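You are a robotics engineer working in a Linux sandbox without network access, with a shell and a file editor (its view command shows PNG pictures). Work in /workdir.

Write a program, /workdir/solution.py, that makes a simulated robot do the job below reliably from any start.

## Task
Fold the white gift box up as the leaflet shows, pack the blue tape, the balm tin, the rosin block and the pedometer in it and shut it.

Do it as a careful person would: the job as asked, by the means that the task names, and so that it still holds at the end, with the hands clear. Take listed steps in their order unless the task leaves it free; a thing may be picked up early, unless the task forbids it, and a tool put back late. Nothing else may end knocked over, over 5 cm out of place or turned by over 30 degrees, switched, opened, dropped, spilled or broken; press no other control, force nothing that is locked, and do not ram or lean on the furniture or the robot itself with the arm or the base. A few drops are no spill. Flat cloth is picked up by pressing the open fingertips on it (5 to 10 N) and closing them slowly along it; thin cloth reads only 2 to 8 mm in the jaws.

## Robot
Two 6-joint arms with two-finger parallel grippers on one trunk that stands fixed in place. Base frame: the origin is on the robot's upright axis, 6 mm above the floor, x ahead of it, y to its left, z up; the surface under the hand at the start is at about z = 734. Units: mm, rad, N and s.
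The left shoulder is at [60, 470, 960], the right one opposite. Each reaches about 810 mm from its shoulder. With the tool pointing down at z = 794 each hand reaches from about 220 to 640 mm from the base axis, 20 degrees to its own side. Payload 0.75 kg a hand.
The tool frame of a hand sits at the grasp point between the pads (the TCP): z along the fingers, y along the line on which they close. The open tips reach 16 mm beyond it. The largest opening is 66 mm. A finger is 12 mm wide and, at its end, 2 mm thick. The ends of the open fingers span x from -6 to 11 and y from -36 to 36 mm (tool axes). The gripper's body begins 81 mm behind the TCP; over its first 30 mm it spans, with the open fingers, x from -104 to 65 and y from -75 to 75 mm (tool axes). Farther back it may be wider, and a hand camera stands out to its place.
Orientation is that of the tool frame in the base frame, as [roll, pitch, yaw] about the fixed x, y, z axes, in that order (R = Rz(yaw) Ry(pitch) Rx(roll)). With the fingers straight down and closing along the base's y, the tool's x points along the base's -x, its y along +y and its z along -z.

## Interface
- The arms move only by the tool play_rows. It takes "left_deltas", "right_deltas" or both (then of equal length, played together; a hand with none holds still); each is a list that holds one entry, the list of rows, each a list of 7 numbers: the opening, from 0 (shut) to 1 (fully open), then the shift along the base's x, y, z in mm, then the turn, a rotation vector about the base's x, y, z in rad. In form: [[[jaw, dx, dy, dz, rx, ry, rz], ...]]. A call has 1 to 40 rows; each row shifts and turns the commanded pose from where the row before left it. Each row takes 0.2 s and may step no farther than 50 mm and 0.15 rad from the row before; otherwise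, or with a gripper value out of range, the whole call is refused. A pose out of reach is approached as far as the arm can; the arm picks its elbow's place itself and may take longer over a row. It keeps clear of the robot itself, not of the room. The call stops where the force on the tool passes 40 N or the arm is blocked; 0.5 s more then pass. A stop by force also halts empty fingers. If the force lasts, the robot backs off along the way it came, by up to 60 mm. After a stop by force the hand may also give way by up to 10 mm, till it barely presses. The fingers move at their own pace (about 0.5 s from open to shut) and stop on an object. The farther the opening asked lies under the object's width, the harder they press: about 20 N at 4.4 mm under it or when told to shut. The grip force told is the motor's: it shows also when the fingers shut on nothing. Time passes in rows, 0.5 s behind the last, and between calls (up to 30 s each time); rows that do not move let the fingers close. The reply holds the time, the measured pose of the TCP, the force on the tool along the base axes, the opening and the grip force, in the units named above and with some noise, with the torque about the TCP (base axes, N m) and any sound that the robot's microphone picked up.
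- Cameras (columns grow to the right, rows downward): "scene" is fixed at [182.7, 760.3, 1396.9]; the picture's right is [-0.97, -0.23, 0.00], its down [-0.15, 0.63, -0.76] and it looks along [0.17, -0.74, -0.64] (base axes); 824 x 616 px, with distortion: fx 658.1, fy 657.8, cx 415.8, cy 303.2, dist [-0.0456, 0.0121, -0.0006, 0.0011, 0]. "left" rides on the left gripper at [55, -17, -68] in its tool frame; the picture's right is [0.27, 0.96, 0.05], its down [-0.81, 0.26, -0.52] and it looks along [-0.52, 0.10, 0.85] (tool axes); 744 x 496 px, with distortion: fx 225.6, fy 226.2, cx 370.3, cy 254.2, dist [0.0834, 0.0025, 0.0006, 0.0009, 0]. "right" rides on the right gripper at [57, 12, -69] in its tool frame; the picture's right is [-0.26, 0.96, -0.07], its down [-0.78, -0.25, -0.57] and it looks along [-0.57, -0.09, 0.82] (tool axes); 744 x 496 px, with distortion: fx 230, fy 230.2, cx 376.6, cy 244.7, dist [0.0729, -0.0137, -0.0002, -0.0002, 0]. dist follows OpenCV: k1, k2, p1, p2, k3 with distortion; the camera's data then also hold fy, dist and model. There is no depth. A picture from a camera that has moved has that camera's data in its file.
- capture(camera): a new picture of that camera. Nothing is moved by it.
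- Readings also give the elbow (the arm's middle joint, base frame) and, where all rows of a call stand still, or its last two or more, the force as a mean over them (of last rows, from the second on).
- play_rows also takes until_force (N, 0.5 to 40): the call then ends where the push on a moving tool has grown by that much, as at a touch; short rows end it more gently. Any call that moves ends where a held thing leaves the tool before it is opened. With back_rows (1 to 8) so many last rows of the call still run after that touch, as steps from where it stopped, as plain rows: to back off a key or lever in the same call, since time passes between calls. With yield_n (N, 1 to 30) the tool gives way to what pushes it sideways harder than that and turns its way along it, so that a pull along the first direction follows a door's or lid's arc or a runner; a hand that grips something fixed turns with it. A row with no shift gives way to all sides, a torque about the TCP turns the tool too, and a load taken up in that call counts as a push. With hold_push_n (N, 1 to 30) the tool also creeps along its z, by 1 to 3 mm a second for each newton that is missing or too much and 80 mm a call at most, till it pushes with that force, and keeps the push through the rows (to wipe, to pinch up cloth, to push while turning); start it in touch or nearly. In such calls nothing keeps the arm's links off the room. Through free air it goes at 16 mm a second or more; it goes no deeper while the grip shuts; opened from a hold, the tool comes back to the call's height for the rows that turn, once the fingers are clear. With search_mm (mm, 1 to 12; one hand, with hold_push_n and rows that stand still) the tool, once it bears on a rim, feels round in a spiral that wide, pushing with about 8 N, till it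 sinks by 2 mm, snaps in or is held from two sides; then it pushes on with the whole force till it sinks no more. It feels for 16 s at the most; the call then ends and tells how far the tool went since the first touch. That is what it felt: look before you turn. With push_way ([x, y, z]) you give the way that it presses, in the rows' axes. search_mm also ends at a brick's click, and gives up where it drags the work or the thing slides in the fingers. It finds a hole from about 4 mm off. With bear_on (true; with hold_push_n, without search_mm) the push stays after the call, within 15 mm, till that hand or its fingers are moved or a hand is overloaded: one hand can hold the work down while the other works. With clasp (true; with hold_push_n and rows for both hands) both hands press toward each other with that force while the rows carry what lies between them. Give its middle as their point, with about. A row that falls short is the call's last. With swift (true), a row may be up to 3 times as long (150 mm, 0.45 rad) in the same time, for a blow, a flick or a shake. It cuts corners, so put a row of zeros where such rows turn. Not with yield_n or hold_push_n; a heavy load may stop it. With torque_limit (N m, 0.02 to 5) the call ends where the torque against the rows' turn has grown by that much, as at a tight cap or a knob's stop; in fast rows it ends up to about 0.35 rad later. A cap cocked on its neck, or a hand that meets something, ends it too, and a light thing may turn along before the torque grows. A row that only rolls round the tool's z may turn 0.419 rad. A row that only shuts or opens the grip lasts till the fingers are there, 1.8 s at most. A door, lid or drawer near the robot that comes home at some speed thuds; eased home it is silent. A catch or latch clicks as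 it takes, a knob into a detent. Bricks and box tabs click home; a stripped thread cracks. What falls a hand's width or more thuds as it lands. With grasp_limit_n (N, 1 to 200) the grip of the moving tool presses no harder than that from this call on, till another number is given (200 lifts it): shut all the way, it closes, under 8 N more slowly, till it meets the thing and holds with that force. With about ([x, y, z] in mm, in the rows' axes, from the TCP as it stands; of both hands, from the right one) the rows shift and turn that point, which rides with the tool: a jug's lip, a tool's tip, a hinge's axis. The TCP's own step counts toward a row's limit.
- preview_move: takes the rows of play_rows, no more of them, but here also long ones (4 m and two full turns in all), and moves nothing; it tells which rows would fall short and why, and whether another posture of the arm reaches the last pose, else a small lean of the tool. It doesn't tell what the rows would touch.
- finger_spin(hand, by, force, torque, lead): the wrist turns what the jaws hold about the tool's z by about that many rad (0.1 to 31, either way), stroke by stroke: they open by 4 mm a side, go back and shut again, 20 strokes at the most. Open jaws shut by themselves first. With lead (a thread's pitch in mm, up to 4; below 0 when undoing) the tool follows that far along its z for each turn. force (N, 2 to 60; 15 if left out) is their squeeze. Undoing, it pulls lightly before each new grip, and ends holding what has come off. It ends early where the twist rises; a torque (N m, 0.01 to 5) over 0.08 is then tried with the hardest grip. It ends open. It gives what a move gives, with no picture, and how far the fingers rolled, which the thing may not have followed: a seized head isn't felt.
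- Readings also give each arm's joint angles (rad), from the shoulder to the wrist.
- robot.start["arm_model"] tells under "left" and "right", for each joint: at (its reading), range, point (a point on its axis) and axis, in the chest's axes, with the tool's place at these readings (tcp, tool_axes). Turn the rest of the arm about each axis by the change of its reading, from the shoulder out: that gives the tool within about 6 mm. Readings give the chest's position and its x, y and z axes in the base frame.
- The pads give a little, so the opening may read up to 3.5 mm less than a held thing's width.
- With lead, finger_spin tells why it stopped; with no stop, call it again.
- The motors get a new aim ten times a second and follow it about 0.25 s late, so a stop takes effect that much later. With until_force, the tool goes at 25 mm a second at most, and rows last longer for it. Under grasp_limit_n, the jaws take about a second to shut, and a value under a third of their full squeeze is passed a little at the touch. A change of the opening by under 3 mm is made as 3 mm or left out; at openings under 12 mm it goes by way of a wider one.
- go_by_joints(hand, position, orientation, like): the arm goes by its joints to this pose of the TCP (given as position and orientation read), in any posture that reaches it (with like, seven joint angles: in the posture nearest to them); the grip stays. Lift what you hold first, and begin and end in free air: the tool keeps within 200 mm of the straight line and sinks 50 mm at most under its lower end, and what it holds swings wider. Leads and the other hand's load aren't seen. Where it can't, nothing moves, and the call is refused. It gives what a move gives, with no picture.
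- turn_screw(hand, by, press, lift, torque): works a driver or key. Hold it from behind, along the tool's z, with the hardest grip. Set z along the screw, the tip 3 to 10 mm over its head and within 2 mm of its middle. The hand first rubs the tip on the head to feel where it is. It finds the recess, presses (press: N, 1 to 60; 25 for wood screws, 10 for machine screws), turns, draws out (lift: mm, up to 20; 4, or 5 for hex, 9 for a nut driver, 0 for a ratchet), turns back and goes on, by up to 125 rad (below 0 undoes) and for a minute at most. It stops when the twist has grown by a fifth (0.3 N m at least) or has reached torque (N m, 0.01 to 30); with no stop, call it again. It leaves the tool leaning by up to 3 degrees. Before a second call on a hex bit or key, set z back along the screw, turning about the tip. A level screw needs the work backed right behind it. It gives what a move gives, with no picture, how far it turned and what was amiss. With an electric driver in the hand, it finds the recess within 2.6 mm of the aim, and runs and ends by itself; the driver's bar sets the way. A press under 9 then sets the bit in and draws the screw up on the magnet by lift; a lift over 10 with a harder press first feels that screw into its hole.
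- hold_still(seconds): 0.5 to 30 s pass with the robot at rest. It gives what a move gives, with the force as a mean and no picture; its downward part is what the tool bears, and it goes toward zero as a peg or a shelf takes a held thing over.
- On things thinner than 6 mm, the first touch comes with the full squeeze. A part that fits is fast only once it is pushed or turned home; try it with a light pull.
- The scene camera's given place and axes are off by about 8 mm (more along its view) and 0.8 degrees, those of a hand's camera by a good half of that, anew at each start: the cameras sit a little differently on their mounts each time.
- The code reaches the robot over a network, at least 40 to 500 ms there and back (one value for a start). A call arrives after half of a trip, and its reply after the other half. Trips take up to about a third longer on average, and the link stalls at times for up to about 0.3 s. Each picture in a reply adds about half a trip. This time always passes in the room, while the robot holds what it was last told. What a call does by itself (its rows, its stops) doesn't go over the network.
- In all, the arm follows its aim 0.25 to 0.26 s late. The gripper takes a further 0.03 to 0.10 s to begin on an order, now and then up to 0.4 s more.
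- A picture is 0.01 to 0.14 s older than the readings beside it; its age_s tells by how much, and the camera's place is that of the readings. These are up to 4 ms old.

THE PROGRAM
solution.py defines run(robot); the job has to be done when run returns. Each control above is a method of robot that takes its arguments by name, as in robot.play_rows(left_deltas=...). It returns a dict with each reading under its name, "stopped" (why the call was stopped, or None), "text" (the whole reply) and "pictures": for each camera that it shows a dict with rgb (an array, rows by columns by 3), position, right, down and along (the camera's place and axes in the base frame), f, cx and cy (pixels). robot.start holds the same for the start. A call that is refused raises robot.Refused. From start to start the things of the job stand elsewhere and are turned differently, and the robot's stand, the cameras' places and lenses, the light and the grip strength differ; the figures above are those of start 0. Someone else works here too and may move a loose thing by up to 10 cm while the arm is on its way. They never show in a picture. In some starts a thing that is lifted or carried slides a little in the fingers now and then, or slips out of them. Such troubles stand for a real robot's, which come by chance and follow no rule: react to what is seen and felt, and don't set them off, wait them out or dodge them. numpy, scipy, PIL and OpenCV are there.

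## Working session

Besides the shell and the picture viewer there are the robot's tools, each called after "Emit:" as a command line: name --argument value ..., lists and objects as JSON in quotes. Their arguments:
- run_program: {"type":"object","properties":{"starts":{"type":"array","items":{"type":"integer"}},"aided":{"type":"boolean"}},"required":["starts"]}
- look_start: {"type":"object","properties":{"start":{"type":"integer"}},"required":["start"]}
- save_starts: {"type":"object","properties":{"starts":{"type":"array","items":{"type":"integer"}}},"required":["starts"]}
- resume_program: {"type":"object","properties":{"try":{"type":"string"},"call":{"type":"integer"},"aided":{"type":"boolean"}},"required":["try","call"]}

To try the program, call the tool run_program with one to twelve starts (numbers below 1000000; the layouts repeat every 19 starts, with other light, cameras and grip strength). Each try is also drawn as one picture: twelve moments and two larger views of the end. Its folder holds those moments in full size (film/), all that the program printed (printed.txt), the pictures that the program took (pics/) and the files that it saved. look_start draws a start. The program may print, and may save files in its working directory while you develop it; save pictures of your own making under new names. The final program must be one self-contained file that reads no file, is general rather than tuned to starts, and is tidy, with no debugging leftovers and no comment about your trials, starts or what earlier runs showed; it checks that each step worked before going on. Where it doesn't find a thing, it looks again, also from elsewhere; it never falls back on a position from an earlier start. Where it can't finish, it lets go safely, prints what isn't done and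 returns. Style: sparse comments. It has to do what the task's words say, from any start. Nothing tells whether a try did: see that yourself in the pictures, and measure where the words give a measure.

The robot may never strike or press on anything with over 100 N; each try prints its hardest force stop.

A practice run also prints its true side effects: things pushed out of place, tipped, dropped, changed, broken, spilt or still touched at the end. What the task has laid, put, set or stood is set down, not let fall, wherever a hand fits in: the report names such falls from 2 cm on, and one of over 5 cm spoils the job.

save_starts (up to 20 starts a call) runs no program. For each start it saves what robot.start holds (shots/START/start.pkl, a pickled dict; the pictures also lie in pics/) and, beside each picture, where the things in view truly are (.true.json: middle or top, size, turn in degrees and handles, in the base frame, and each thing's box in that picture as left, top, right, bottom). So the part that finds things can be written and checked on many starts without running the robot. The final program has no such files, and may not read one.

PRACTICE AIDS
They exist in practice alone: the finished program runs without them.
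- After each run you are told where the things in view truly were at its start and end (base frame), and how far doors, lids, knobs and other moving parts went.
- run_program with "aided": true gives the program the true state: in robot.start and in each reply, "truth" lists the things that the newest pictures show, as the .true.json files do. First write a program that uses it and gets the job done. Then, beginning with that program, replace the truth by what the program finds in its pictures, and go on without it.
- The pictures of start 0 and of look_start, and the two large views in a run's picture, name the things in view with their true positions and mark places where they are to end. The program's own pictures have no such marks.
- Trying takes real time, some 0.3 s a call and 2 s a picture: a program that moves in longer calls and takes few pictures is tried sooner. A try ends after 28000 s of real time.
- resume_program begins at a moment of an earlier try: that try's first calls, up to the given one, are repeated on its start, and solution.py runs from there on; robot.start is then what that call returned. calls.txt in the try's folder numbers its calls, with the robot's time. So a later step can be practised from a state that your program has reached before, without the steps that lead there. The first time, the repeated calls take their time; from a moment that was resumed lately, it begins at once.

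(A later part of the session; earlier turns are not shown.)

Emit:
run_program --starts '[233,234,235,236,237,238,239,240,241,242,243,244]'

```text
start 233: the program ran to its end; ended at 2036 s after 736 calls; force stops 0; side effects: none; picture: runs/102_start233/film.png
truly, at the start (base frame, mm): white gift box middle [345.0, 336.0, 737.0], turned -4.0 degrees; blue tape middle [385.0, -99.0, 750.0], turned 88.0 degrees; white gift box inside top [345.0, 337.0, 739.0], turned -4.0 degrees; balm tin middle [461.0, -76.0, 750.0], turned -35.0 degrees; rosin block middle [415.0, 11.0, 750.0], turned -3.0 degrees; pedometer middle [341.0, -38.0, 749.0], turned -78.0 degrees; white gift box right side middle [450.0, 329.0, 737.0], turned to 0.0 degrees (shut 90.0, open 0.0); white gift box back wall middle [351.0, 446.0, 737.0], turned to -0.0 degrees (shut 90.0, open 0.0); gift goods tray middle [405.0, -39.0, 741.0], turned 40.0 degrees; white gift box right back ear middle [457.0, 439.0, 737.0], turned to 0.0 degrees (shut 90.0, open 0.0); white gift box front wall middle [338.0, 225.0, 737.0], turned to -0.0 degrees (shut 90.0, open 0.0); white gift box right front ear middle [443.0, 217.0, 737.0], turned to -0.0 degrees (shut 90.0, open 0.0); white gift box left side middle [239.0, 342.0, 737.0], turned to 0.0 degrees (shut 90.0, open 0.0); white gift box wall top middle [336.0, 198.0, 737.0], turned to -0.0 degrees (shut 90.0, open 0.0); white gift box left back ear middle [246.0, 452.0, 737.0], turned to 0.0 degrees (shut 90.0, open 0.0); white gift box inner wall middle [334.0, 171.0, 737.0], turned to 0.0 degrees (shut 90.0, open 0.0)
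truly, at the end (base frame, mm): white gift box inside top [377.0, 206.0, 739.0], turned 19.0 degrees; white gift box lid middle [375.0, 211.0, 782.0], turned to 94.8 degrees (shut 90.0, open 0.0); white gift box back wall middle [348.0, 287.0, 761.0], turned to 87.5 degrees (shut 90.0, open 0.0); white gift box right back ear middle [401.0, 301.0, 761.0], turned to 89.4 degrees (shut 90.0, open 0.0); white gift box left side middle [301.0, 177.0, 761.0], turned to 90.1 degrees (shut 90.0, open 0.0); white gift box right lid wing middle [449.0, 235.0, 763.0], turned to 87.8 degrees (shut 90.0, open 0.0); white gift box right side middle [455.0, 231.0, 761.0], turned to 89.7 degrees (shut 90.0, open 0.0); white gift box wall top middle [405.0, 126.0, 786.0], turned to 78.7 degrees (shut 90.0, open 0.0); white gift box inner wall middle [404.0, 129.0, 763.0], turned to 100.2 degrees (shut 90.0, open 0.0); white gift box front wall middle [406.0, 123.0, 761.0], turned to 89.5 degrees (shut 90.0, open 0.0); white gift box right front ear middle [455.0, 143.0, 761.0], turned to 89.6 degrees (shut 90.0, open 0.0); gift goods tray middle [401.0, -45.0, 741.0], turned 42.0 degrees; gift box leaflet middle [706.0, 345.0, 868.0], turned -102.0 degrees
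truly, parts that move: white gift box right side turns from 90 (shut) to 0 (open) degrees: 0 at the start, 0 to 146.5 on the way, 89.7 at the end; white gift box back wall turns from 90 (shut) to 0 (open) degrees: -0 at the start, -2 to 90.5 on the way, 87.5 at the end; white gift box right back ear turns from 90 (shut) to 0 (open) degrees: 0 at the start, -27.9 to 150.8 on the way, 89.4 at the end; white gift box front wall turns from 90 (shut) to 0 (open) degrees: -0 at the start, -0 to 90.5 on the way, 89.5 at the end; white gift box right front ear turns from 90 (shut) to 0 (open) degrees: -0 at the start, -27.9 to 144.4 on the way, 89.6 at the end; white gift box left side turns from 90 (shut) to 0 (open) degrees: 0 at the start, 0 to 150.1 on the way, 90.1 at the end; white gift box wall top turns from 90 (shut) to 0 (open) degrees: -0 at the start, -0.1 to 97.6 on the way, 78.7 at the end; white gift box left back ear turns from 90 (shut) to 0 (open) degrees: 0 at the start, -42.4 to 146.3 on the way, 89.4 at the end

start 234: the program ran to its end; ended at 2168 s after 763 calls; force stops 0; side effects: none; picture: runs/102_start234/film.png
truly, at the start (base frame, mm): white gift box middle [305.0, 100.0, 740.0], turned -35.0 degrees; blue tape middle [375.0, -230.0, 752.0], turned -106.0 degrees; white gift box inside top [306.0, 101.0, 741.0], turned -35.0 degrees; balm tin middle [310.0, -219.0, 752.0], turned 64.0 degrees; rosin block middle [281.0, -302.0, 752.0], turned -12.0 degrees; pedometer middle [359.0, -314.0, 751.0], turned 123.0 degrees; white gift box right side middle [391.0, 39.0, 740.0], turned to 0.0 degrees (shut 90.0, open 0.0); white gift box right front ear middle [327.0, -53.0, 740.0], turned to -0.0 degrees (shut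 90.0, open 0.0); white gift box front wall middle [241.0, 9.0, 740.0], turned to -0.0 degrees (shut 90.0, open 0.0); white gift box wall top middle [226.0, -13.0, 740.0], turned to -0.0 degrees (shut 90.0, open 0.0); white gift box right back ear middle [455.0, 130.0, 740.0], turned to 0.0 degrees (shut 90.0, open 0.0); white gift box inner wall middle [210.0, -35.0, 740.0], turned to 0.0 degrees (shut 90.0, open 0.0); white gift box back wall middle [369.0, 191.0, 740.0], turned to -0.0 degrees (shut 90.0, open 0.0); white gift box left side middle [219.0, 161.0, 740.0], turned to 0.0 degrees (shut 90.0, open 0.0); gift box leaflet middle [641.0, 0.0, 871.0], turned -73.0 degrees; gift goods tray middle [335.0, -274.0, 743.0], turned 165.0 degrees
truly, at the end (base frame, mm): white gift box inside top [406.0, 53.0, 741.0], turned 13.0 degrees; gift goods tray middle [335.0, -274.0, 743.0], turned 165.0 degrees; white gift box back wall middle [387.0, 137.0, 764.0], turned to 87.5 degrees (shut 90.0, open 0.0); white gift box right back ear middle [441.0, 145.0, 764.0], turned to 89.5 degrees (shut 90.0, open 0.0); white gift box lid middle [405.0, 59.0, 784.0], turned to 94.8 degrees (shut 90.0, open 0.0); white gift box left lid wing middle [330.0, 39.0, 766.0], turned to 89.3 degrees (shut 90.0, open 0.0); white gift box left side middle [327.0, 33.0, 764.0], turned to 90.0 degrees (shut 90.0, open 0.0); white gift box wall top middle [425.0, -30.0, 788.0], turned to 79.8 degrees (shut 90.0, open 0.0); white gift box right lid wing middle [481.0, 73.0, 766.0], turned to 87.8 degrees (shut 90.0, open 0.0); white gift box right side middle [486.0, 70.0, 764.0], turned to 89.6 degrees (shut 90.0, open 0.0); white gift box front wall middle [426.0, -33.0, 764.0],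 turned to 89.5 degrees (shut 90.0, open 0.0); white gift box inner wall middle [424.0, -26.0, 765.0], turned to 99.2 degrees (shut 90.0, open 0.0); white gift box right front ear middle [476.0, -18.0, 764.0], turned to 89.6 degrees (shut 90.0, open 0.0)
truly, parts that move: white gift box right side turns from 90 (shut) to 0 (open) degrees: 0 at the start, 0 to 142.5 on the way, 89.6 at the end; white gift box right front ear turns from 90 (shut) to 0 (open) degrees: -0 at the start, -17.8 to 148.3 on the way, 89.6 at the end; white gift box front wall turns from 90 (shut) to 0 (open) degrees: -0 at the start, -0 to 90.5 on the way, 89.5 at the end; white gift box wall top turns from 90 (shut) to 0 (open) degrees: -0 at the start, -0.1 to 97.4 on the way, 79.8 at the end; white gift box right back ear turns from 90 (shut) to 0 (open) degrees: 0 at the start, -17.8 to 152.7 on the way, 89.5 at the end; white gift box inner wall turns from 90 (shut) to 0 (open) degrees: 0 at the start, 0 to 111.6 on the way, 99.2 at the end; white gift box back wall turns from 90 (shut) to 0 (open) degrees: -0 at the start, -2 to 90.5 on the way, 87.5 at the end; white gift box left side turns from 90 (shut) to 0 (open) degrees: 0 at the start, 0 to 150.6 on the way, 90 at the end

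start 235: the program ran to its end; ended at 2148 s after 752 calls; force stops 0; side effects: none; picture: runs/102_start235/film.png
truly, at the start (base frame, mm): white gift box middle [289.0, 45.0, 742.0], turned -12.0 degrees; blue tape middle [449.0, -290.0, 754.0], turned -14.0 degrees; white gift box inside top [289.0, 47.0, 743.0], turned -12.0 degrees; balm tin middle [386.0, -348.0, 754.0], turned 74.0 degrees; rosin block middle [319.0, -295.0, 754.0], turned 48.0 degrees; pedometer middle [365.0, -234.0, 753.0], turned 156.0 degrees; white gift box right side middle [392.0, 24.0, 742.0], turned to 0.0 degrees (shut 90.0, open 0.0); white gift box right front ear middle [370.0, -86.0, 742.0], turned to -0.0 degrees (shut 90.0, open 0.0); white gift box front wall middle [266.0, -63.0, 742.0], turned to -0.0 degrees (shut 90.0, open 0.0); white gift box wall top middle [261.0, -90.0, 742.0], turned to -0.0 degrees (shut 90.0, open 0.0); white gift box inner wall middle [256.0, -116.0, 742.0], turned to 0.0 degrees (shut 90.0, open 0.0); white gift box right back ear middle [414.0, 132.0, 742.0], turned to 0.0 degrees (shut 90.0, open 0.0); white gift box back wall middle [311.0, 154.0, 742.0], turned to -0.0 degrees (shut 90.0, open 0.0); gift goods tray middle [376.0, -305.0, 745.0], turned 51.0 degrees; white gift box left side middle [185.0, 67.0, 742.0], turned to 0.0 degrees (shut 90.0, open 0.0); white gift box left front ear middle [163.0, -44.0, 742.0], turned to -0.0 degrees (shut 90.0, open 0.0)
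truly, at the end (base frame, mm): white gift box inside top [406.0, 46.0, 743.0], turned 17.0 degrees; gift goods tray middle [376.0, -305.0, 745.0], turned 51.0 degrees; white gift box back wall middle [381.0, 128.0, 766.0], turned to 87.5 degrees (shut 90.0, open 0.0); white gift box right back ear middle [434.0, 140.0, 766.0], turned to 89.5 degrees (shut 90.0, open 0.0); white gift box lid middle [404.0, 51.0, 786.0], turned to 94.8 degrees (shut 90.0, open 0.0); white gift box wall top middle [431.0, -36.0, 791.0], turned to 78.7 degrees (shut 90.0, open 0.0); white gift box left lid wing middle [331.0, 26.0, 768.0], turned to 88.1 degrees (shut 90.0, open 0.0); white gift box right lid wing middle [479.0, 71.0, 768.0], turned to 87.9 degrees (shut 90.0, open 0.0); white gift box left side middle [328.0, 20.0, 766.0], turned to 89.8 degrees (shut 90.0, open 0.0); white gift box right side middle [484.0, 68.0, 766.0], turned to 89.6 degrees (shut 90.0, open 0.0); white gift box front wall middle [432.0, -39.0, 766.0], turned to 89.5 degrees (shut 90.0, open 0.0); white gift box inner wall middle [430.0, -32.0, 767.0], turned to 100.3 degrees (shut 90.0, open 0.0); white gift box right front ear middle [481.0, -20.0, 766.0], turned to 89.6 degrees (shut 90.0, open 0.0)
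truly, parts that move: white gift box right side turns from 90 (shut) to 0 (open) degrees: 0 at the start, 0 to 144.2 on the way, 89.6 at the end; white gift box right front ear turns from 90 (shut) to 0 (open) degrees: -0 at the start, -22.4 to 148.9 on the way, 89.6 at the end; white gift box front wall turns from 90 (shut) to 0 (open) degrees: -0 at the start, -0 to 90.5 on the way, 89.5 at the end; white gift box wall top turns from 90 (shut) to 0 (open) degrees: -0 at the start, -0.1 to 97.5 on the way, 78.7 at the end; white gift box inner wall turns from 90 (shut) to 0 (open) degrees: 0 at the start, 0 to 110.4 on the way, 100.3 at the end; white gift box right back ear turns from 90 (shut) to 0 (open) degrees: 0 at the start, -22.4 to 150.6 on the way, 89.5 at the end; white gift box back wall turns from 90 (shut) to 0 (open) degrees: -0 at the start, -2 to 90.5 on the way, 87.5 at the end; white gift box left side turns from 90 (shut) to 0 (open) degrees: 0 at the start, 0 to 146.6 on the way, 89.8 at the end

start 236: the program ran to its end; ended at 2063 s after 748 calls; force stops 0; side effects: none; picture: runs/102_start236/film.png
truly, at the start (base frame, mm): white gift box middle [320.0, 102.0, 751.0], turned -9.0 degrees; blue tape middle [461.0, -290.0, 764.0], turned -8.0 degrees; white gift box inside top [320.0, 104.0, 753.0], turned -9.0 degrees; balm tin middle [380.0, -179.0, 764.0], turned 179.0 degrees; rosin block middle [389.0, -257.0, 764.0], turned 99.0 degrees; pedometer middle [445.0, -153.0, 763.0], turned -63.0 degrees; white gift box right side middle [425.0, 86.0, 751.0], turned to 0.0 degrees (shut 90.0, open 0.0); white gift box front wall middle [303.0, -7.0, 751.0], turned to -0.0 degrees (shut 90.0, open 0.0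); white gift box right front ear middle [407.0, -25.0, 751.0], turned to -0.0 degrees (shut 90.0, open 0.0); gift goods tray middle [423.0, -227.0, 755.0], turned 10.0 degrees; white gift box wall top middle [299.0, -35.0, 751.0], turned to -0.0 degrees (shut 90.0, open 0.0); white gift box back wall middle [337.0, 211.0, 751.0], turned to -0.0 degrees (shut 90.0, open 0.0); white gift box left side middle [216.0, 118.0, 751.0], turned to 0.0 degrees (shut 90.0, open 0.0); white gift box inner wall middle [295.0, -61.0, 751.0], turned to 0.0 degrees (shut 90.0, open 0.0); white gift box right back ear middle [441.0, 195.0, 751.0], turned to 0.0 degrees (shut 90.0, open 0.0); white gift box left front ear middle [199.0, 7.0, 751.0], turned to -0.0 degrees (shut 90.0, open 0.0)
truly, at the end (base frame, mm): white gift box inside top [410.0, 26.0, 753.0], turned 20.0 degrees; gift goods tray middle [423.0, -227.0, 755.0], turned 10.0 degrees; white gift box back wall middle [380.0, 107.0, 775.0], turned to 87.5 degrees (shut 90.0, open 0.0); white gift box right back ear middle [433.0, 121.0, 775.0], turned to 89.6 degrees (shut 90.0, open 0.0); white gift box wall top middle [439.0, -54.0, 800.0], turned to 79.1 degrees (shut 90.0, open 0.0); gift box leaflet middle [629.0, 203.0, 882.0], turned -82.0 degrees; white gift box lid middle [408.0, 31.0, 796.0], turned to 94.8 degrees (shut 90.0, open 0.0); white gift box front wall middle [440.0, -57.0, 775.0], turned to 89.5 degrees (shut 90.0, open 0.0); white gift box inner wall middle [438.0, -51.0, 777.0], turned to 99.9 degrees (shut 90.0, open 0.0); white gift box right lid wing middle [482.0, 55.0, 777.0], turned to 87.8 degrees (shut 90.0, open 0.0); white gift box right side middle [487.0, 52.0, 775.0], turned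 to 89.6 degrees (shut 90.0, open 0.0); white gift box left lid wing middle [336.0, 2.0, 777.0], turned to 89.4 degrees (shut 90.0, open 0.0); white gift box left side middle [334.0, -4.0, 775.0], turned to 89.6 degrees (shut 90.0, open 0.0)
truly, parts that move: white gift box right side turns from 90 (shut) to 0 (open) degrees: 0 at the start, 0 to 144.8 on the way, 89.6 at the end; white gift box front wall turns from 90 (shut) to 0 (open) degrees: -0 at the start, -0 to 90.5 on the way, 89.5 at the end; white gift box right front ear turns from 90 (shut) to 0 (open) degrees: -0 at the start, -24.1 to 148.1 on the way, 89.6 at the end; white gift box wall top turns from 90 (shut) to 0 (open) degrees: -0 at the start, -0.1 to 97.5 on the way, 79.1 at the end; white gift box back wall turns from 90 (shut) to 0 (open) degrees: -0 at the start, -2 to 90.5 on the way, 87.5 at the end; white gift box left side turns from 90 (shut) to 0 (open) degrees: 0 at the start, 0 to 146.5 on the way, 89.6 at the end; white gift box inner wall turns from 90 (shut) to 0 (open) degrees: 0 at the start, 0 to 109.9 on the way, 99.9 at the end; white gift box right back ear turns from 90 (shut) to 0 (open) degrees: 0 at the start, -24 to 149.6 on the way, 89.6 at the end

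start 237: the program ran to its end; ended at 2062 s after 746 calls; force stops 0; side effects: none; picture: runs/102_start237/film.png
truly, at the start (base frame, mm): white gift box middle [429.0, 254.0, 734.0], turned 0.0 degrees; blue tape middle [442.0, -130.0, 747.0], turned -52.0 degrees; white gift box inside top [429.0, 255.0, 736.0], turned 0.0 degrees; balm tin middle [513.0, -124.0, 747.0], turned 15.0 degrees; rosin block middle [498.0, -207.0, 747.0], turned 172.0 degrees; pedometer middle [568.0, -216.0, 746.0], turned 77.0 degrees; white gift box left front ear middle [324.0, 141.0, 734.0], turned to -0.0 degrees (shut 90.0, open 0.0); white gift box left side middle [324.0, 254.0, 734.0], turned to 0.0 degrees (shut 90.0, open 0.0); white gift box front wall middle [429.0, 143.0, 734.0], turned to -0.0 degrees (shut 90.0, open 0.0); white gift box wall top middle [429.0, 115.0, 734.0], turned to -0.0 degrees (shut 90.0, open 0.0); white gift box inner wall middle [429.0, 88.0, 734.0], turned to 0.0 degrees (shut 90.0, open 0.0); white gift box left back ear middle [324.0, 364.0, 734.0], turned to 0.0 degrees (shut 90.0, open 0.0); white gift box right front ear middle [535.0, 141.0, 734.0], turned to -0.0 degrees (shut 90.0, open 0.0); white gift box back wall middle [429.0, 364.0, 734.0], turned to -0.0 degrees (shut 90.0, open 0.0); white gift box right side middle [535.0, 253.0, 734.0], turned to 0.0 degrees (shut 90.0, open 0.0); white gift box right back ear middle [535.0, 364.0, 734.0], turned to 0.0 degrees (shut 90.0, open 0.0)
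truly, at the end (base frame, mm): white gift box inside top [406.0, 53.0, 736.0], turned 12.0 degrees; white gift box back wall middle [387.0, 137.0, 758.0], turned to 87.5 degrees (shut 90.0, open 0.0); white gift box right back ear middle [442.0, 145.0, 758.0], turned to 89.6 degrees (shut 90.0, open 0.0); white gift box lid middle [405.0, 58.0, 779.0], turned to 94.8 degrees (shut 90.0, open 0.0); white gift box left lid wing middle [329.0, 39.0, 760.0], turned to 88.3 degrees (shut 90.0, open 0.0); gift goods tray middle [507.0, -169.0, 738.0], turned -163.0 degrees; white gift box left side middle [326.0, 34.0, 758.0], turned to 89.8 degrees (shut 90.0, open 0.0); white gift box right lid wing middle [481.0, 73.0, 760.0], turned to 88.2 degrees (shut 90.0, open 0.0); white gift box wall top middle [424.0, -30.0, 783.0], turned to 79.8 degrees (shut 90.0, open 0.0); white gift box right side middle [486.0, 69.0, 758.0], turned to 89.6 degrees (shut 90.0, open 0.0); white gift box front wall middle [425.0, -33.0, 758.0], turned to 89.5 degrees (shut 90.0, open 0.0); white gift box inner wall middle [423.0, -26.0, 760.0], turned to 99.2 degrees (shut 90.0, open 0.0)
truly, parts that move: white gift box left front ear turns from 90 (shut) to 0 (open) degrees: -0 at the start, -36.7 to 144.6 on the way, 89.6 at the end; white gift box left side turns from 90 (shut) to 0 (open) degrees: 0 at the start, 0 to 148.6 on the way, 89.8 at the end; white gift box front wall turns from 90 (shut) to 0 (open) degrees: -0 at the start, -0 to 90.5 on the way, 89.5 at the end; white gift box wall top turns from 90 (shut) to 0 (open) degrees: -0 at the start, -0 to 97.3 on the way, 79.8 at the end; white gift box inner wall turns from 90 (shut) to 0 (open) degrees: 0 at the start,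 0 to 110.6 on the way, 99.2 at the end; white gift box left back ear turns from 90 (shut) to 0 (open) degrees: 0 at the start, -36.6 to 149.8 on the way, 89.4 at the end; white gift box right front ear turns from 90 (shut) to 0 (open) degrees: -0 at the start, -26.1 to 147.4 on the way, 89.6 at the end; white gift box back wall turns from 90 (shut) to 0 (open) degrees: -0 at the start, -2 to 90.5 on the way, 87.5 at the end

start 238: the program ran to its end; ended at 2061 s after 745 calls; force stops 0; side effects: none; picture: runs/102_start238/film.png
truly, at the start (base frame, mm): white gift box middle [388.0, 245.0, 742.0], turned -11.0 degrees; blue tape middle [343.0, -82.0, 754.0], turned -26.0 degrees; white gift box inside top [389.0, 246.0, 743.0], turned -11.0 degrees; balm tin middle [269.0, -125.0, 754.0], turned 178.0 degrees; rosin block middle [404.0, -139.0, 754.0], turned -70.0 degrees; pedometer middle [343.0, -201.0, 753.0], turned -52.0 degrees; gift goods tray middle [344.0, -129.0, 745.0], turned -139.0 degrees; white gift box inner wall middle [357.0, 83.0, 742.0], turned to 0.0 degrees (shut 90.0, open 0.0); white gift box wall top middle [362.0, 109.0, 742.0], turned to -0.0 degrees (shut 90.0, open 0.0); white gift box front wall middle [367.0, 136.0, 742.0], turned to -0.0 degrees (shut 90.0, open 0.0); white gift box left front ear middle [264.0, 154.0, 742.0], turned to -0.0 degrees (shut 90.0, open 0.0); white gift box right front ear middle [471.0, 114.0, 742.0], turned to -0.0 degrees (shut 90.0, open 0.0); white gift box left side middle [285.0, 265.0, 742.0], turned to 0.0 degrees (shut 90.0, open 0.0); white gift box right side middle [492.0, 225.0, 742.0], turned to 0.0 degrees (shut 90.0, open 0.0); white gift box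 back wall middle [409.0, 353.0, 742.0], turned to -0.0 degrees (shut 90.0, open 0.0); white gift box left back ear middle [306.0, 373.0, 742.0], turned to 0.0 degrees (shut 90.0, open 0.0)
truly, at the end (base frame, mm): white gift box inside top [416.0, 154.0, 743.0], turned 20.0 degrees; white gift box back wall middle [386.0, 234.0, 766.0], turned to 87.5 degrees (shut 90.0, open 0.0); white gift box right back ear middle [439.0, 249.0, 766.0], turned to 89.4 degrees (shut 90.0, open 0.0); white gift box lid middle [414.0, 159.0, 786.0], turned to 94.8 degrees (shut 90.0, open 0.0); white gift box left lid wing middle [343.0, 130.0, 768.0], turned to 89.5 degrees (shut 90.0, open 0.0); white gift box left side middle [340.0, 124.0, 766.0], turned to 89.9 degrees (shut 90.0, open 0.0); white gift box right lid wing middle [488.0, 183.0, 768.0], turned to 88.5 degrees (shut 90.0, open 0.0); gift goods tray middle [346.0, -135.0, 745.0], turned -141.0 degrees; white gift box right side middle [493.0, 180.0, 766.0], turned to 89.6 degrees (shut 90.0, open 0.0); white gift box wall top middle [446.0, 74.0, 790.0], turned to 79.0 degrees (shut 90.0, open 0.0); white gift box lid flap middle [443.0, 81.0, 764.0], turned to 84.9 degrees (shut 90.0, open 0.0); white gift box inner wall middle [444.0, 77.0, 767.0], turned to 100.0 degrees (shut 90.0, open 0.0); white gift box front wall middle [447.0, 70.0, 766.0], turned to 89.5 degrees (shut 90.0, open 0.0); white gift box right front ear middle [495.0, 92.0, 766.0], turned to 89.6 degrees (shut 90.0, open 0.0)
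truly, parts that move: white gift box inner wall turns from 90 (shut) to 0 (open) degrees: 0 at the start, 0 to 112 on the way, 100 at the end; white gift box wall top turns from 90 (shut) to 0 (open) degrees: -0 at the start, -0.1 to 97.7 on the way, 79 at the end; white gift box front wall turns from 90 (shut) to 0 (open) degrees: -0 at the start, -0 to 90.5 on the way, 89.5 at the end; white gift box left front ear turns from 90 (shut) to 0 (open) degrees: -0 at the start, -39.3 to 146.4 on the way, 89.6 at the end; white gift box right front ear turns from 90 (shut) to 0 (open) degrees: -0 at the start, -23.8 to 145.2 on the way, 89.6 at the end; white gift box left side turns from 90 (shut) to 0 (open) degrees: 0 at the start, 0 to 149.3 on the way, 89.9 at the end; white gift box right side turns from 90 (shut) to 0 (open) degrees: 0 at the start, 0 to 144.7 on the way, 89.6 at the end; white gift box back wall turns from 90 (shut) to 0 (open) degrees: -0 at the start, -2 to 90.5 on the way, 87.5 at the end

start 239: the program ran to its end; ended at 1994 s after 720 calls; force stops 0; side effects: none; picture: runs/102_start239/film.png
truly, at the start (base frame, mm): white gift box middle [322.0, 103.0, 737.0], turned -19.0 degrees; blue tape middle [344.0, -268.0, 749.0], turned 24.0 degrees; white gift box inside top [322.0, 105.0, 738.0], turned -19.0 degrees; balm tin middle [399.0, -328.0, 749.0], turned 137.0 degrees; rosin block middle [465.0, -250.0, 749.0], turned 156.0 degrees; pedometer middle [404.0, -202.0, 748.0], turned 104.0 degrees; white gift box right side middle [421.0, 68.0, 737.0], turned to 0.0 degrees (shut 90.0, open 0.0); white gift box front wall middle [285.0, -1.0, 737.0], turned to -0.0 degrees (shut 90.0, open 0.0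); white gift box right front ear middle [384.0, -38.0, 737.0], turned to -0.0 degrees (shut 90.0, open 0.0); white gift box wall top middle [276.0, -27.0, 737.0], turned to -0.0 degrees (shut 90.0, open 0.0); white gift box back wall middle [358.0, 208.0, 737.0], turned to -0.0 degrees (shut 90.0, open 0.0); white gift box left side middle [222.0, 138.0, 737.0], turned to 0.0 degrees (shut 90.0, open 0.0); gift goods tray middle [405.0, -258.0, 740.0], turned -32.0 degrees; white gift box inner wall middle [267.0, -52.0, 737.0], turned to 0.0 degrees (shut 90.0, open 0.0); white gift box right back ear middle [458.0, 172.0, 737.0], turned to 0.0 degrees (shut 90.0, open 0.0); white gift box left front ear middle [185.0, 32.0, 737.0], turned to -0.0 degrees (shut 90.0, open 0.0)
truly, at the end (base frame, mm): white gift box inside top [406.0, 53.0, 738.0], turned 13.0 degrees; gift goods tray middle [405.0, -258.0, 740.0], turned -32.0 degrees; white gift box back wall middle [388.0, 136.0, 761.0], turned to 89.8 degrees (shut 90.0, open 0.0); white gift box right back ear middle [442.0, 145.0, 761.0], turned to 89.6 degrees (shut 90.0, open 0.0); white gift box lid middle [406.0, 57.0, 781.0], turned to 92.6 degrees (shut 90.0, open 0.0); white gift box wall top middle [425.0, -30.0, 785.0], turned to 78.7 degrees (shut 90.0, open 0.0); white gift box left lid wing middle [331.0, 37.0, 763.0], turned to 88.4 degrees (shut 90.0, open 0.0); white gift box left side middle [327.0, 33.0, 761.0], turned to 89.4 degrees (shut 90.0, open 0.0); white gift box right lid wing middle [482.0, 71.0, 763.0], turned to 88.4 degrees (shut 90.0, open 0.0); white gift box right side middle [486.0, 70.0, 761.0], turned to 89.5 degrees (shut 90.0, open 0.0); white gift box front wall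 middle [426.0, -33.0, 761.0], turned to 89.5 degrees (shut 90.0, open 0.0); white gift box inner wall middle [424.0, -26.0, 762.0], turned to 100.3 degrees (shut 90.0, open 0.0); white gift box right front ear middle [476.0, -18.0, 761.0], turned to 89.6 degrees (shut 90.0, open 0.0)
truly, parts that move: white gift box right side turns from 90 (shut) to 0 (open) degrees: 0 at the start, 0 to 145.1 on the way, 89.5 at the end; white gift box front wall turns from 90 (shut) to 0 (open) degrees: -0 at the start, -0 to 90.5 on the way, 89.5 at the end; white gift box right front ear turns from 90 (shut) to 0 (open) degrees: -0 at the start, -25.2 to 145.4 on the way, 89.6 at the end; white gift box wall top turns from 90 (shut) to 0 (open) degrees: -0 at the start, -0.1 to 97.5 on the way, 78.7 at the end; white gift box back wall turns from 90 (shut) to 0 (open) degrees: -0 at the start, -2 to 90.5 on the way, 89.8 at the end; white gift box left side turns from 90 (shut) to 0 (open) degrees: 0 at the start, 0 to 146.7 on the way, 89.4 at the end; white gift box inner wall turns from 90 (shut) to 0 (open) degrees: 0 at the start, 0 to 112.2 on the way, 100.3 at the end; white gift box right back ear turns from 90 (shut) to 0 (open) degrees: 0 at the start, -25.1 to 151.8 on the way, 89.6 at the end

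start 240: the program ran to its end; ended at 1972 s after 716 calls; force stops 0; side effects: none; picture: runs/102_start240/film.png
truly, at the start (base frame, mm): white gift box middle [348.0, 205.0, 747.0], turned 7.0 degrees; blue tape middle [417.0, -108.0, 759.0], turned 106.0 degrees; white gift box inside top [347.0, 206.0, 748.0], turned 7.0 degrees; balm tin middle [498.0, -173.0, 759.0], turned 44.0 degrees; rosin block middle [375.0, -152.0, 759.0], turned -125.0 degrees; pedometer middle [416.0, -216.0, 758.0], turned 23.0 degrees; white gift box front wall middle [360.0, 95.0, 747.0], turned to -0.0 degrees (shut 90.0, open 0.0); white gift box wall top middle [364.0, 67.0, 747.0], turned to -0.0 degrees (shut 90.0, open 0.0); white gift box left front ear middle [256.0, 81.0, 747.0], turned to -0.0 degrees (shut 90.0, open 0.0); gift goods tray middle [424.0, -158.0, 750.0], turned 120.0 degrees; white gift box inner wall middle [367.0, 41.0, 747.0], turned to 0.0 degrees (shut 90.0, open 0.0); white gift box left side middle [243.0, 192.0, 747.0], turned to 0.0 degrees (shut 90.0, open 0.0); white gift box right front ear middle [465.0, 105.0, 747.0], turned to -0.0 degrees (shut 90.0, open 0.0); white gift box right side middle [453.0, 217.0, 747.0], turned to 0.0 degrees (shut 90.0, open 0.0); white gift box back wall middle [335.0, 315.0, 747.0], turned to -0.0 degrees (shut 90.0, open 0.0); white gift box left back ear middle [230.0, 302.0, 747.0], turned to 0.0 degrees (shut 90.0, open 0.0)
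truly, at the end (base frame, mm): white gift box inside top [410.0, 94.0, 748.0], turned 21.0 degrees; white gift box back wall middle [380.0, 174.0, 771.0], turned to 87.5 degrees (shut 90.0, open 0.0); white gift box right back ear middle [432.0, 189.0, 771.0], turned to 89.5 degrees (shut 90.0, open 0.0); white gift box lid middle [408.0, 99.0, 791.0], turned to 94.8 degrees (shut 90.0, open 0.0); gift goods tray middle [422.0, -156.0, 750.0], turned 120.0 degrees; white gift box right lid wing middle [481.0, 124.0, 773.0], turned to 87.9 degrees (shut 90.0, open 0.0); white gift box left lid wing middle [336.0, 69.0, 773.0], turned to 89.3 degrees (shut 90.0, open 0.0); white gift box right side middle [487.0, 121.0, 771.0], turned to 89.6 degrees (shut 90.0, open 0.0); white gift box left side middle [334.0, 63.0, 771.0], turned to 89.6 degrees (shut 90.0, open 0.0); white gift box wall top middle [440.0, 14.0, 796.0], turned to 78.7 degrees (shut 90.0, open 0.0); white gift box inner wall middle [438.0, 17.0, 772.0], turned to 100.3 degrees (shut 90.0, open 0.0); white gift box front wall middle [441.0, 11.0, 771.0], turned to 89.5 degrees (shut 90.0, open 0.0); white gift box right front ear middle [489.0, 32.0, 771.0], turned to 89.6 degrees (shut 90.0, open 0.0); gift box leaflet middle [711.0, 310.0, 878.0], turned -95.0 degrees
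truly, parts that move: white gift box front wall turns from 90 (shut) to 0 (open) degrees: -0 at the start, -0 to 90.5 on the way, 89.5 at the end; white gift box wall top turns from 90 (shut) to 0 (open) degrees: -0 at the start, -0 to 97.5 on the way, 78.7 at the end; white gift box left front ear turns from 90 (shut) to 0 (open) degrees: -0 at the start, -28.1 to 144 on the way, 89.6 at the end; white gift box inner wall turns from 90 (shut) to 0 (open) degrees: 0 at the start, 0 to 111.3 on the way, 100.3 at the end; white gift box left side turns from 90 (shut) to 0 (open) degrees: 0 at the start, 0 to 146.7 on the way, 89.6 at the end; white gift box right front ear turns from 90 (shut) to 0 (open) degrees: -0 at the start, -22.8 to 147.2 on the way, 89.6 at the end; white gift box right side turns from 90 (shut) to 0 (open) degrees: 0 at the start, 0 to 144.2 on the way, 89.6 at the end; white gift box back wall turns from 90 (shut) to 0 (open) degrees: -0 at the start, -2 to 90.5 on the way, 87.5 at the end

start 241: the program ran to its end; ended at 2045 s after 692 calls; force stops 0; side effects: none; picture: runs/102_start241/film.png
truly, at the start (base frame, mm): white gift box middle [374.0, 41.0, 735.0], turned -40.0 degrees; blue tape middle [428.0, -215.0, 747.0], turned 57.0 degrees; white gift box inside top [375.0, 43.0, 736.0], turned -40.0 degrees; balm tin middle [511.0, -216.0, 747.0], turned 97.0 degrees; rosin block middle [507.0, -334.0, 747.0], turned 21.0 degrees; pedometer middle [428.0, -293.0, 746.0], turned -141.0 degrees; white gift box front wall middle [303.0, -44.0, 735.0], turned to -0.0 degrees (shut 90.0, open 0.0); white gift box wall top middle [286.0, -65.0, 735.0], turned to -0.0 degrees (shut 90.0, open 0.0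); white gift box left front ear middle [221.0, 23.0, 735.0], turned to -0.0 degrees (shut 90.0, open 0.0); white gift box inner wall middle [269.0, -85.0, 735.0], turned to 0.0 degrees (shut 90.0, open 0.0); white gift box left side middle [293.0, 109.0, 735.0], turned to 0.0 degrees (shut 90.0, open 0.0); white gift box right front ear middle [383.0, -112.0, 735.0], turned to -0.0 degrees (shut 90.0, open 0.0); white gift box right side middle [455.0, -26.0, 735.0], turned to 0.0 degrees (shut 90.0, open 0.0); white gift box back wall middle [445.0, 127.0, 735.0], turned to -0.0 degrees (shut 90.0, open 0.0); white gift box left back ear middle [363.0, 194.0, 735.0], turned to 0.0 degrees (shut 90.0, open 0.0); white gift box right back ear middle [526.0, 59.0, 735.0], turned to 0.0 degrees (shut 90.0, open 0.0)
truly, at the end (base frame, mm): white gift box inside top [401.0, 10.0, 736.0], turned 19.0 degrees; gift goods tray middle [479.0, -273.0, 738.0], turned 171.0 degrees; white gift box back wall middle [373.0, 92.0, 759.0], turned to 87.5 degrees (shut 90.0, open 0.0); white gift box right back ear middle [427.0, 105.0, 759.0], turned to 89.4 degrees (shut 90.0, open 0.0); white gift box wall top middle [428.0, -71.0, 783.0], turned to 79.5 degrees (shut 90.0, open 0.0); white gift box front wall middle [429.0, -74.0, 759.0], turned to 89.5 degrees (shut 90.0, open 0.0); white gift box inner wall middle [427.0, -67.0, 760.0], turned to 99.5 degrees (shut 90.0, open 0.0); white gift box lid middle [399.0, 15.0, 779.0], turned to 94.8 degrees (shut 90.0, open 0.0); white gift box left side middle [324.0, -17.0, 759.0], turned to 89.6 degrees (shut 90.0, open 0.0); white gift box left lid wing middle [326.0, -12.0, 761.0], turned to 88.5 degrees (shut 90.0, open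 0.0); white gift box right lid wing middle [473.0, 38.0, 761.0], turned to 88.2 degrees (shut 90.0, open 0.0); white gift box right side middle [479.0, 34.0, 759.0], turned to 89.6 degrees (shut 90.0, open 0.0)
truly, parts that move: white gift box front wall turns from 90 (shut) to 0 (open) degrees: -0 at the start, -0 to 90.5 on the way, 89.5 at the end; white gift box wall top turns from 90 (shut) to 0 (open) degrees: -0 at the start, -0.1 to 97.2 on the way, 79.5 at the end; white gift box left front ear turns from 90 (shut) to 0 (open) degrees: -0 at the start, -33.9 to 145.2 on the way, 89.6 at the end; white gift box inner wall turns from 90 (shut) to 0 (open) degrees: 0 at the start, 0 to 110.8 on the way, 99.5 at the end; white gift box left side turns from 90 (shut) to 0 (open) degrees: 0 at the start, 0 to 148 on the way, 89.6 at the end; white gift box right front ear turns from 90 (shut) to 0 (open) degrees: -0 at the start, -24.2 to 146.1 on the way, 89.6 at the end; white gift box right side turns from 90 (shut) to 0 (open) degrees: 0 at the start, 0 to 144.8 on the way, 89.6 at the end; white gift box back wall turns from 90 (shut) to 0 (open) degrees: -0 at the start, -2 to 90.5 on the way, 87.5 at the end

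start 242: the program ran to its end; ended at 1906 s after 703 calls; force stops 0; side effects: none; picture: runs/102_start242/film.png
truly, at the start (base frame, mm): white gift box middle [406.0, 88.0, 744.0], turned 27.0 degrees; blue tape middle [366.0, -247.0, 757.0], turned -18.0 degrees; white gift box inside top [406.0, 89.0, 746.0], turned 27.0 degrees; balm tin middle [431.0, -277.0, 757.0], turned 97.0 degrees; rosin block middle [359.0, -170.0, 757.0], turned 177.0 degrees; pedometer middle [447.0, -179.0, 756.0], turned 75.0 degrees; white gift box left side middle [312.0, 40.0, 744.0], turned to 0.0 degrees (shut 90.0, open 0.0); white gift box left back ear middle [263.0, 139.0, 744.0], turned to 0.0 degrees (shut 90.0, open 0.0); white gift box back wall middle [357.0, 187.0, 744.0], turned to -0.0 degrees (shut 90.0, open 0.0); white gift box left front ear middle [363.0, -60.0, 744.0], turned to -0.0 degrees (shut 90.0, open 0.0); white gift box front wall middle [456.0, -11.0, 744.0], turned to -0.0 degrees (shut 90.0, open 0.0); white gift box wall top middle [469.0, -36.0, 744.0], turned to -0.0 degrees (shut 90.0, open 0.0); white gift box right side middle [501.0, 135.0, 744.0], turned to 0.0 degrees (shut 90.0, open 0.0); gift goods tray middle [404.0, -224.0, 748.0], turned 1.0 degrees; white gift box inner wall middle [481.0, -60.0, 744.0], turned to 0.0 degrees (shut 90.0, open 0.0); white gift box right back ear middle [451.0, 234.0, 744.0], turned to 0.0 degrees (shut 90.0, open 0.0)
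truly, at the end (base frame, mm): white gift box inside top [407.0, 15.0, 746.0], turned 17.0 degrees; gift goods tray middle [404.0, -224.0, 748.0], turned 1.0 degrees; white gift box back wall middle [382.0, 97.0, 768.0], turned to 87.5 degrees (shut 90.0, open 0.0); white gift box right back ear middle [435.0, 109.0, 768.0], turned to 89.4 degrees (shut 90.0, open 0.0); white gift box wall top middle [432.0, -66.0, 793.0], turned to 80.5 degrees (shut 90.0, open 0.0); white gift box front wall middle [433.0, -69.0, 768.0], turned to 89.5 degrees (shut 90.0, open 0.0); white gift box inner wall middle [431.0, -63.0, 770.0], turned to 98.5 degrees (shut 90.0, open 0.0); white gift box lid flap middle [430.0, -58.0, 766.0], turned to 84.9 degrees (shut 90.0, open 0.0); white gift box lid middle [406.0, 20.0, 789.0], turned to 94.8 degrees (shut 90.0, open 0.0); white gift box left side middle [330.0, -11.0, 768.0], turned to 89.9 degrees (shut 90.0, open 0.0); white gift box right front ear middle [482.0, -51.0, 769.0], turned to 89.6 degrees (shut 90.0, open 0.0); white gift box left lid wing middle [333.0, -5.0, 770.0], turned to 89.5 degrees (shut 90.0, open 0.0); white gift box right lid wing middle [480.0, 41.0, 770.0], turned to 87.9 degrees (shut 90.0, open 0.0); gift box leaflet middle [676.0, 223.0, 875.0], turned -85.0 degrees; white gift box right side middle [486.0, 38.0, 768.0], turned to 89.6 degrees (shut 90.0, open 0.0)
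truly, parts that move: white gift box left side turns from 90 (shut) to 0 (open) degrees: 0 at the start, 0 to 145.5 on the way, 89.9 at the end; white gift box left back ear turns from 90 (shut) to 0 (open) degrees: 0 at the start, -26.2 to 146.7 on the way, 89.4 at the end; white gift box back wall turns from 90 (shut) to 0 (open) degrees: -0 at the start, -2.1 to 90.5 on the way, 87.5 at the end; white gift box left front ear turns from 90 (shut) to 0 (open) degrees: -0 at the start, -26.2 to 143.9 on the way, 89.6 at the end; white gift box front wall turns from 90 (shut) to 0 (open) degrees: -0 at the start, -0 to 90.5 on the way, 89.5 at the end; white gift box wall top turns from 90 (shut) to 0 (open) degrees: -0 at the start, -0.1 to 97.5 on the way, 80.5 at the end; white gift box right side turns from 90 (shut) to 0 (open) degrees: 0 at the start, 0 to 146 on the way, 89.6 at the end; white gift box inner wall turns from 90 (shut) to 0 (open) degrees: 0 at the start, 0 to 110 on the way, 98.5 at the end

start 243: the program ran to its end; ended at 2124 s after 786 calls; force stops 0; side effects: none; picture: runs/102_start243/film.png
truly, at the start (base frame, mm): white gift box middle [439.0, 281.0, 750.0], turned -27.0 degrees; blue tape middle [409.0, -143.0, 762.0], turned 143.0 degrees; white gift box inside top [440.0, 283.0, 751.0], turned -27.0 degrees; balm tin middle [515.0, -146.0, 762.0], turned 24.0 degrees; rosin block middle [456.0, -60.0, 762.0], turned 109.0 degrees; pedometer middle [532.0, -62.0, 761.0], turned 20.0 degrees; gift goods tray middle [473.0, -99.0, 753.0], turned -11.0 degrees; white gift box left front ear middle [294.0, 229.0, 750.0], turned to -0.0 degrees (shut 90.0, open 0.0); white gift box front wall middle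 [389.0, 182.0, 750.0], turned to -0.0 degrees (shut 90.0, open 0.0); white gift box left side middle [345.0, 329.0, 750.0], turned to 0.0 degrees (shut 90.0, open 0.0); white gift box wall top middle [377.0, 158.0, 750.0], turned to -0.0 degrees (shut 90.0, open 0.0); white gift box inner wall middle [365.0, 134.0, 750.0], turned to 0.0 degrees (shut 90.0, open 0.0); white gift box right front ear middle [483.0, 133.0, 750.0], turned to -0.0 degrees (shut 90.0, open 0.0); white gift box right side middle [534.0, 234.0, 750.0], turned to 0.0 degrees (shut 90.0, open 0.0); white gift box left back ear middle [395.0, 427.0, 750.0], turned to 0.0 degrees (shut 90.0, open 0.0); white gift box back wall middle [489.0, 380.0, 750.0], turned to -0.0 degrees (shut 90.0, open 0.0)
truly, at the end (base frame, mm): white gift box inside top [411.0, 129.0, 751.0], turned 20.0 degrees; white gift box back wall middle [381.0, 210.0, 774.0], turned to 87.9 degrees (shut 90.0, open 0.0); white gift box right back ear middle [434.0, 225.0, 774.0], turned to 89.4 degrees (shut 90.0, open 0.0); white gift box lid middle [409.0, 134.0, 794.0], turned to 94.4 degrees (shut 90.0, open 0.0); white gift box left lid wing middle [337.0, 105.0, 776.0], turned to 88.9 degrees (shut 90.0, open 0.0); white gift box left side middle [335.0, 99.0, 774.0], turned to 89.9 degrees (shut 90.0, open 0.0); white gift box right lid wing middle [483.0, 159.0, 776.0], turned to 87.8 degrees (shut 90.0, open 0.0); white gift box right side middle [488.0, 156.0, 774.0], turned to 89.6 degrees (shut 90.0, open 0.0); white gift box wall top middle [440.0, 49.0, 798.0], turned to 79.4 degrees (shut 90.0, open 0.0); white gift box inner wall middle [439.0, 53.0, 775.0], turned to 99.6 degrees (shut 90.0, open 0.0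); gift goods tray middle [467.0, -98.0, 753.0], turned -11.0 degrees; white gift box front wall middle [442.0, 46.0, 774.0], turned to 89.5 degrees (shut 90.0, open 0.0); white gift box right front ear middle [490.0, 67.0, 774.0], turned to 89.6 degrees (shut 90.0, open 0.0)
truly, parts that move: white gift box left front ear turns from 90 (shut) to 0 (open) degrees: -0 at the start, -37.9 to 146.3 on the way, 89.6 at the end; white gift box front wall turns from 90 (shut) to 0 (open) degrees: -0 at the start, -0 to 90.5 on the way, 89.5 at the end; white gift box left side turns from 90 (shut) to 0 (open) degrees: 0 at the start, 0 to 148.9 on the way, 89.9 at the end; white gift box wall top turns from 90 (shut) to 0 (open) degrees: -0 at the start, -0.1 to 97 on the way, 79.4 at the end; white gift box inner wall turns from 90 (shut) to 0 (open) degrees: 0 at the start, 0 to 112.1 on the way, 99.6 at the end; white gift box right front ear turns from 90 (shut) to 0 (open) degrees: -0 at the start, -27.3 to 148.6 on the way, 89.6 at the end; white gift box right side turns from 90 (shut) to 0 (open) degrees: 0 at the start, 0 to 145.9 on the way, 89.6 at the end; white gift box left back ear turns from 90 (shut) to 0 (open) degrees: 0 at the start, -37.8 to 147.1 on the way, 89.4 at the end

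start 244: the program ran to its end; ended at 1854 s after 679 calls; force stops 0; side effects: none; picture: runs/102_start244/film.png
truly, at the start (base frame, mm): white gift box middle [373.0, 19.0, 736.0], turned -16.0 degrees; blue tape middle [407.0, -366.0, 749.0], turned -71.0 degrees; white gift box inside top [373.0, 21.0, 738.0], turned -16.0 degrees; balm tin middle [418.0, -294.0, 749.0], turned -102.0 degrees; rosin block middle [310.0, -330.0, 749.0], turned -42.0 degrees; pedometer middle [323.0, -406.0, 748.0], turned -145.0 degrees; white gift box front wall middle [343.0, -88.0, 736.0], turned to -0.0 degrees (shut 90.0, open 0.0); white gift box left side middle [271.0, 48.0, 736.0], turned to 0.0 degrees (shut 90.0, open 0.0); white gift box wall top middle [335.0, -114.0, 736.0], turned to -0.0 degrees (shut 90.0, open 0.0); white gift box right side middle [475.0, -10.0, 736.0], turned to 0.0 degrees (shut 90.0, open 0.0); white gift box left front ear middle [241.0, -61.0, 736.0], turned to -0.0 degrees (shut 90.0, open 0.0); white gift box inner wall middle [328.0, -140.0, 736.0], turned to 0.0 degrees (shut 90.0, open 0.0); white gift box back wall middle [403.0, 126.0, 736.0], turned to -0.0 degrees (shut 90.0, open 0.0); white gift box right front ear middle [444.0, -118.0, 736.0], turned to -0.0 degrees (shut 90.0, open 0.0); white gift box left back ear middle [301.0, 154.0, 736.0], turned to 0.0 degrees (shut 90.0, open 0.0); white gift box right back ear middle [504.0, 96.0, 736.0], turned to 0.0 degrees (shut 90.0, open 0.0)
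truly, at the end (base frame, mm): white gift box inside top [407.0, 27.0, 738.0], turned 20.0 degrees; gift goods tray middle [369.0, -348.0, 740.0], turned 104.0 degrees; white gift box back wall middle [377.0, 108.0, 761.0], turned to 87.5 degrees (shut 90.0, open 0.0); white gift box wall top middle [436.0, -53.0, 785.0], turned to 78.8 degrees (shut 90.0, open 0.0); white gift box lid middle [405.0, 32.0, 781.0], turned to 94.8 degrees (shut 90.0, open 0.0); white gift box front wall middle [437.0, -56.0, 761.0], turned to 89.5 degrees (shut 90.0, open 0.0); white gift box inner wall middle [435.0, -49.0, 762.0], turned to 100.1 degrees (shut 90.0, open 0.0); white gift box lid flap middle [433.0, -45.0, 758.0], turned to 84.9 degrees (shut 90.0, open 0.0); white gift box right side middle [484.0, 54.0, 761.0], turned to 89.6 degrees (shut 90.0, open 0.0); white gift box left side middle [331.0, -3.0, 761.0], turned to 89.7 degrees (shut 90.0, open 0.0); white gift box left lid wing middle [333.0, 3.0, 762.0], turned to 89.6 degrees (shut 90.0, open 0.0)
truly, parts that move: white gift box front wall turns from 90 (shut) to 0 (open) degrees: -0 at the start, -0 to 90.5 on the way, 89.5 at the end; white gift box left side turns from 90 (shut) to 0 (open) degrees: 0 at the start, 0 to 146.9 on the way, 89.7 at the end; white gift box wall top turns from 90 (shut) to 0 (open) degrees: -0 at the start, -0.1 to 97 on the way, 78.8 at the end; white gift box right side turns from 90 (shut) to 0 (open) degrees: 0 at the start, 0 to 146.6 on the way, 89.6 at the end; white gift box left front ear turns from 90 (shut) to 0 (open) degrees: -0 at the start, -28.9 to 146.8 on the way, 89.6 at the end; white gift box inner wall turns from 90 (shut) to 0 (open) degrees: 0 at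 the start, 0 to 111.7 on the way, 100.1 at the end; white gift box back wall turns from 90 (shut) to 0 (open) degrees: -0 at the start, -2 to 90.5 on the way, 87.5 at the end; white gift box right front ear turns from 90 (shut) to 0 (open) degrees: -0 at the start, -27.9 to 145.2 on the way, 89.6 at the end
```

```bash
cd /workdir && md5sum solution.py tmp/final_v2.py && for f in runs/102_*/printed.txt; do echo "$f: $(wc -c < $f)"; done; python3 tmp/s28.py 102; cat tmp/s28.py
```

```text
97c84479de2aa7b0043bbfcb74332b1a  solution.py
97c84479de2aa7b0043bbfcb74332b1a  tmp/final_v2.py
runs/102_start233/printed.txt: 0
runs/102_start234/printed.txt: 0
runs/102_start235/printed.txt: 0
runs/102_start236/printed.txt: 0
runs/102_start237/printed.txt: 0
runs/102_start238/printed.txt: 0
runs/102_start239/printed.txt: 0
runs/102_start240/printed.txt: 0
runs/102_start241/printed.txt: 0
runs/102_start242/printed.txt: 0
runs/102_start243/printed.txt: 0
runs/102_start244/printed.txt: 0
import glob,cv2,numpy as np,sys
ims=[]
for d in sorted(glob.glob(f'/workdir/runs/{sys.argv[1]}_*')):
    L=sorted(glob.glob(d+'/pics/*_left.png'),key=lambda s:int(s.split('/')[-1].split('_')[0]))
    pair=[]
    for f in L[-2:]:
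        n=int(f.split('/')[-1].split('_')[0]); im=cv2.imread(f'{d}/pics/{n+1}_right.png')
        im=cv2.resize(im[0:215,240:500],(300,248),interpolation=cv2.INTER_CUBIC); pair.append(im)
    im=np.hstack(pair); cv2.putText(im,d[-3:],(4,20),0,.7,(0,0,255),2); ims.append(im)
while len(ims)%3: ims.append(ims[0]*0)
cv2.imwrite('/workdir/tmp/a.png',np.vstack([np.hstack(ims[i:i+3]) for i in range(0,len(ims),3)]))
```

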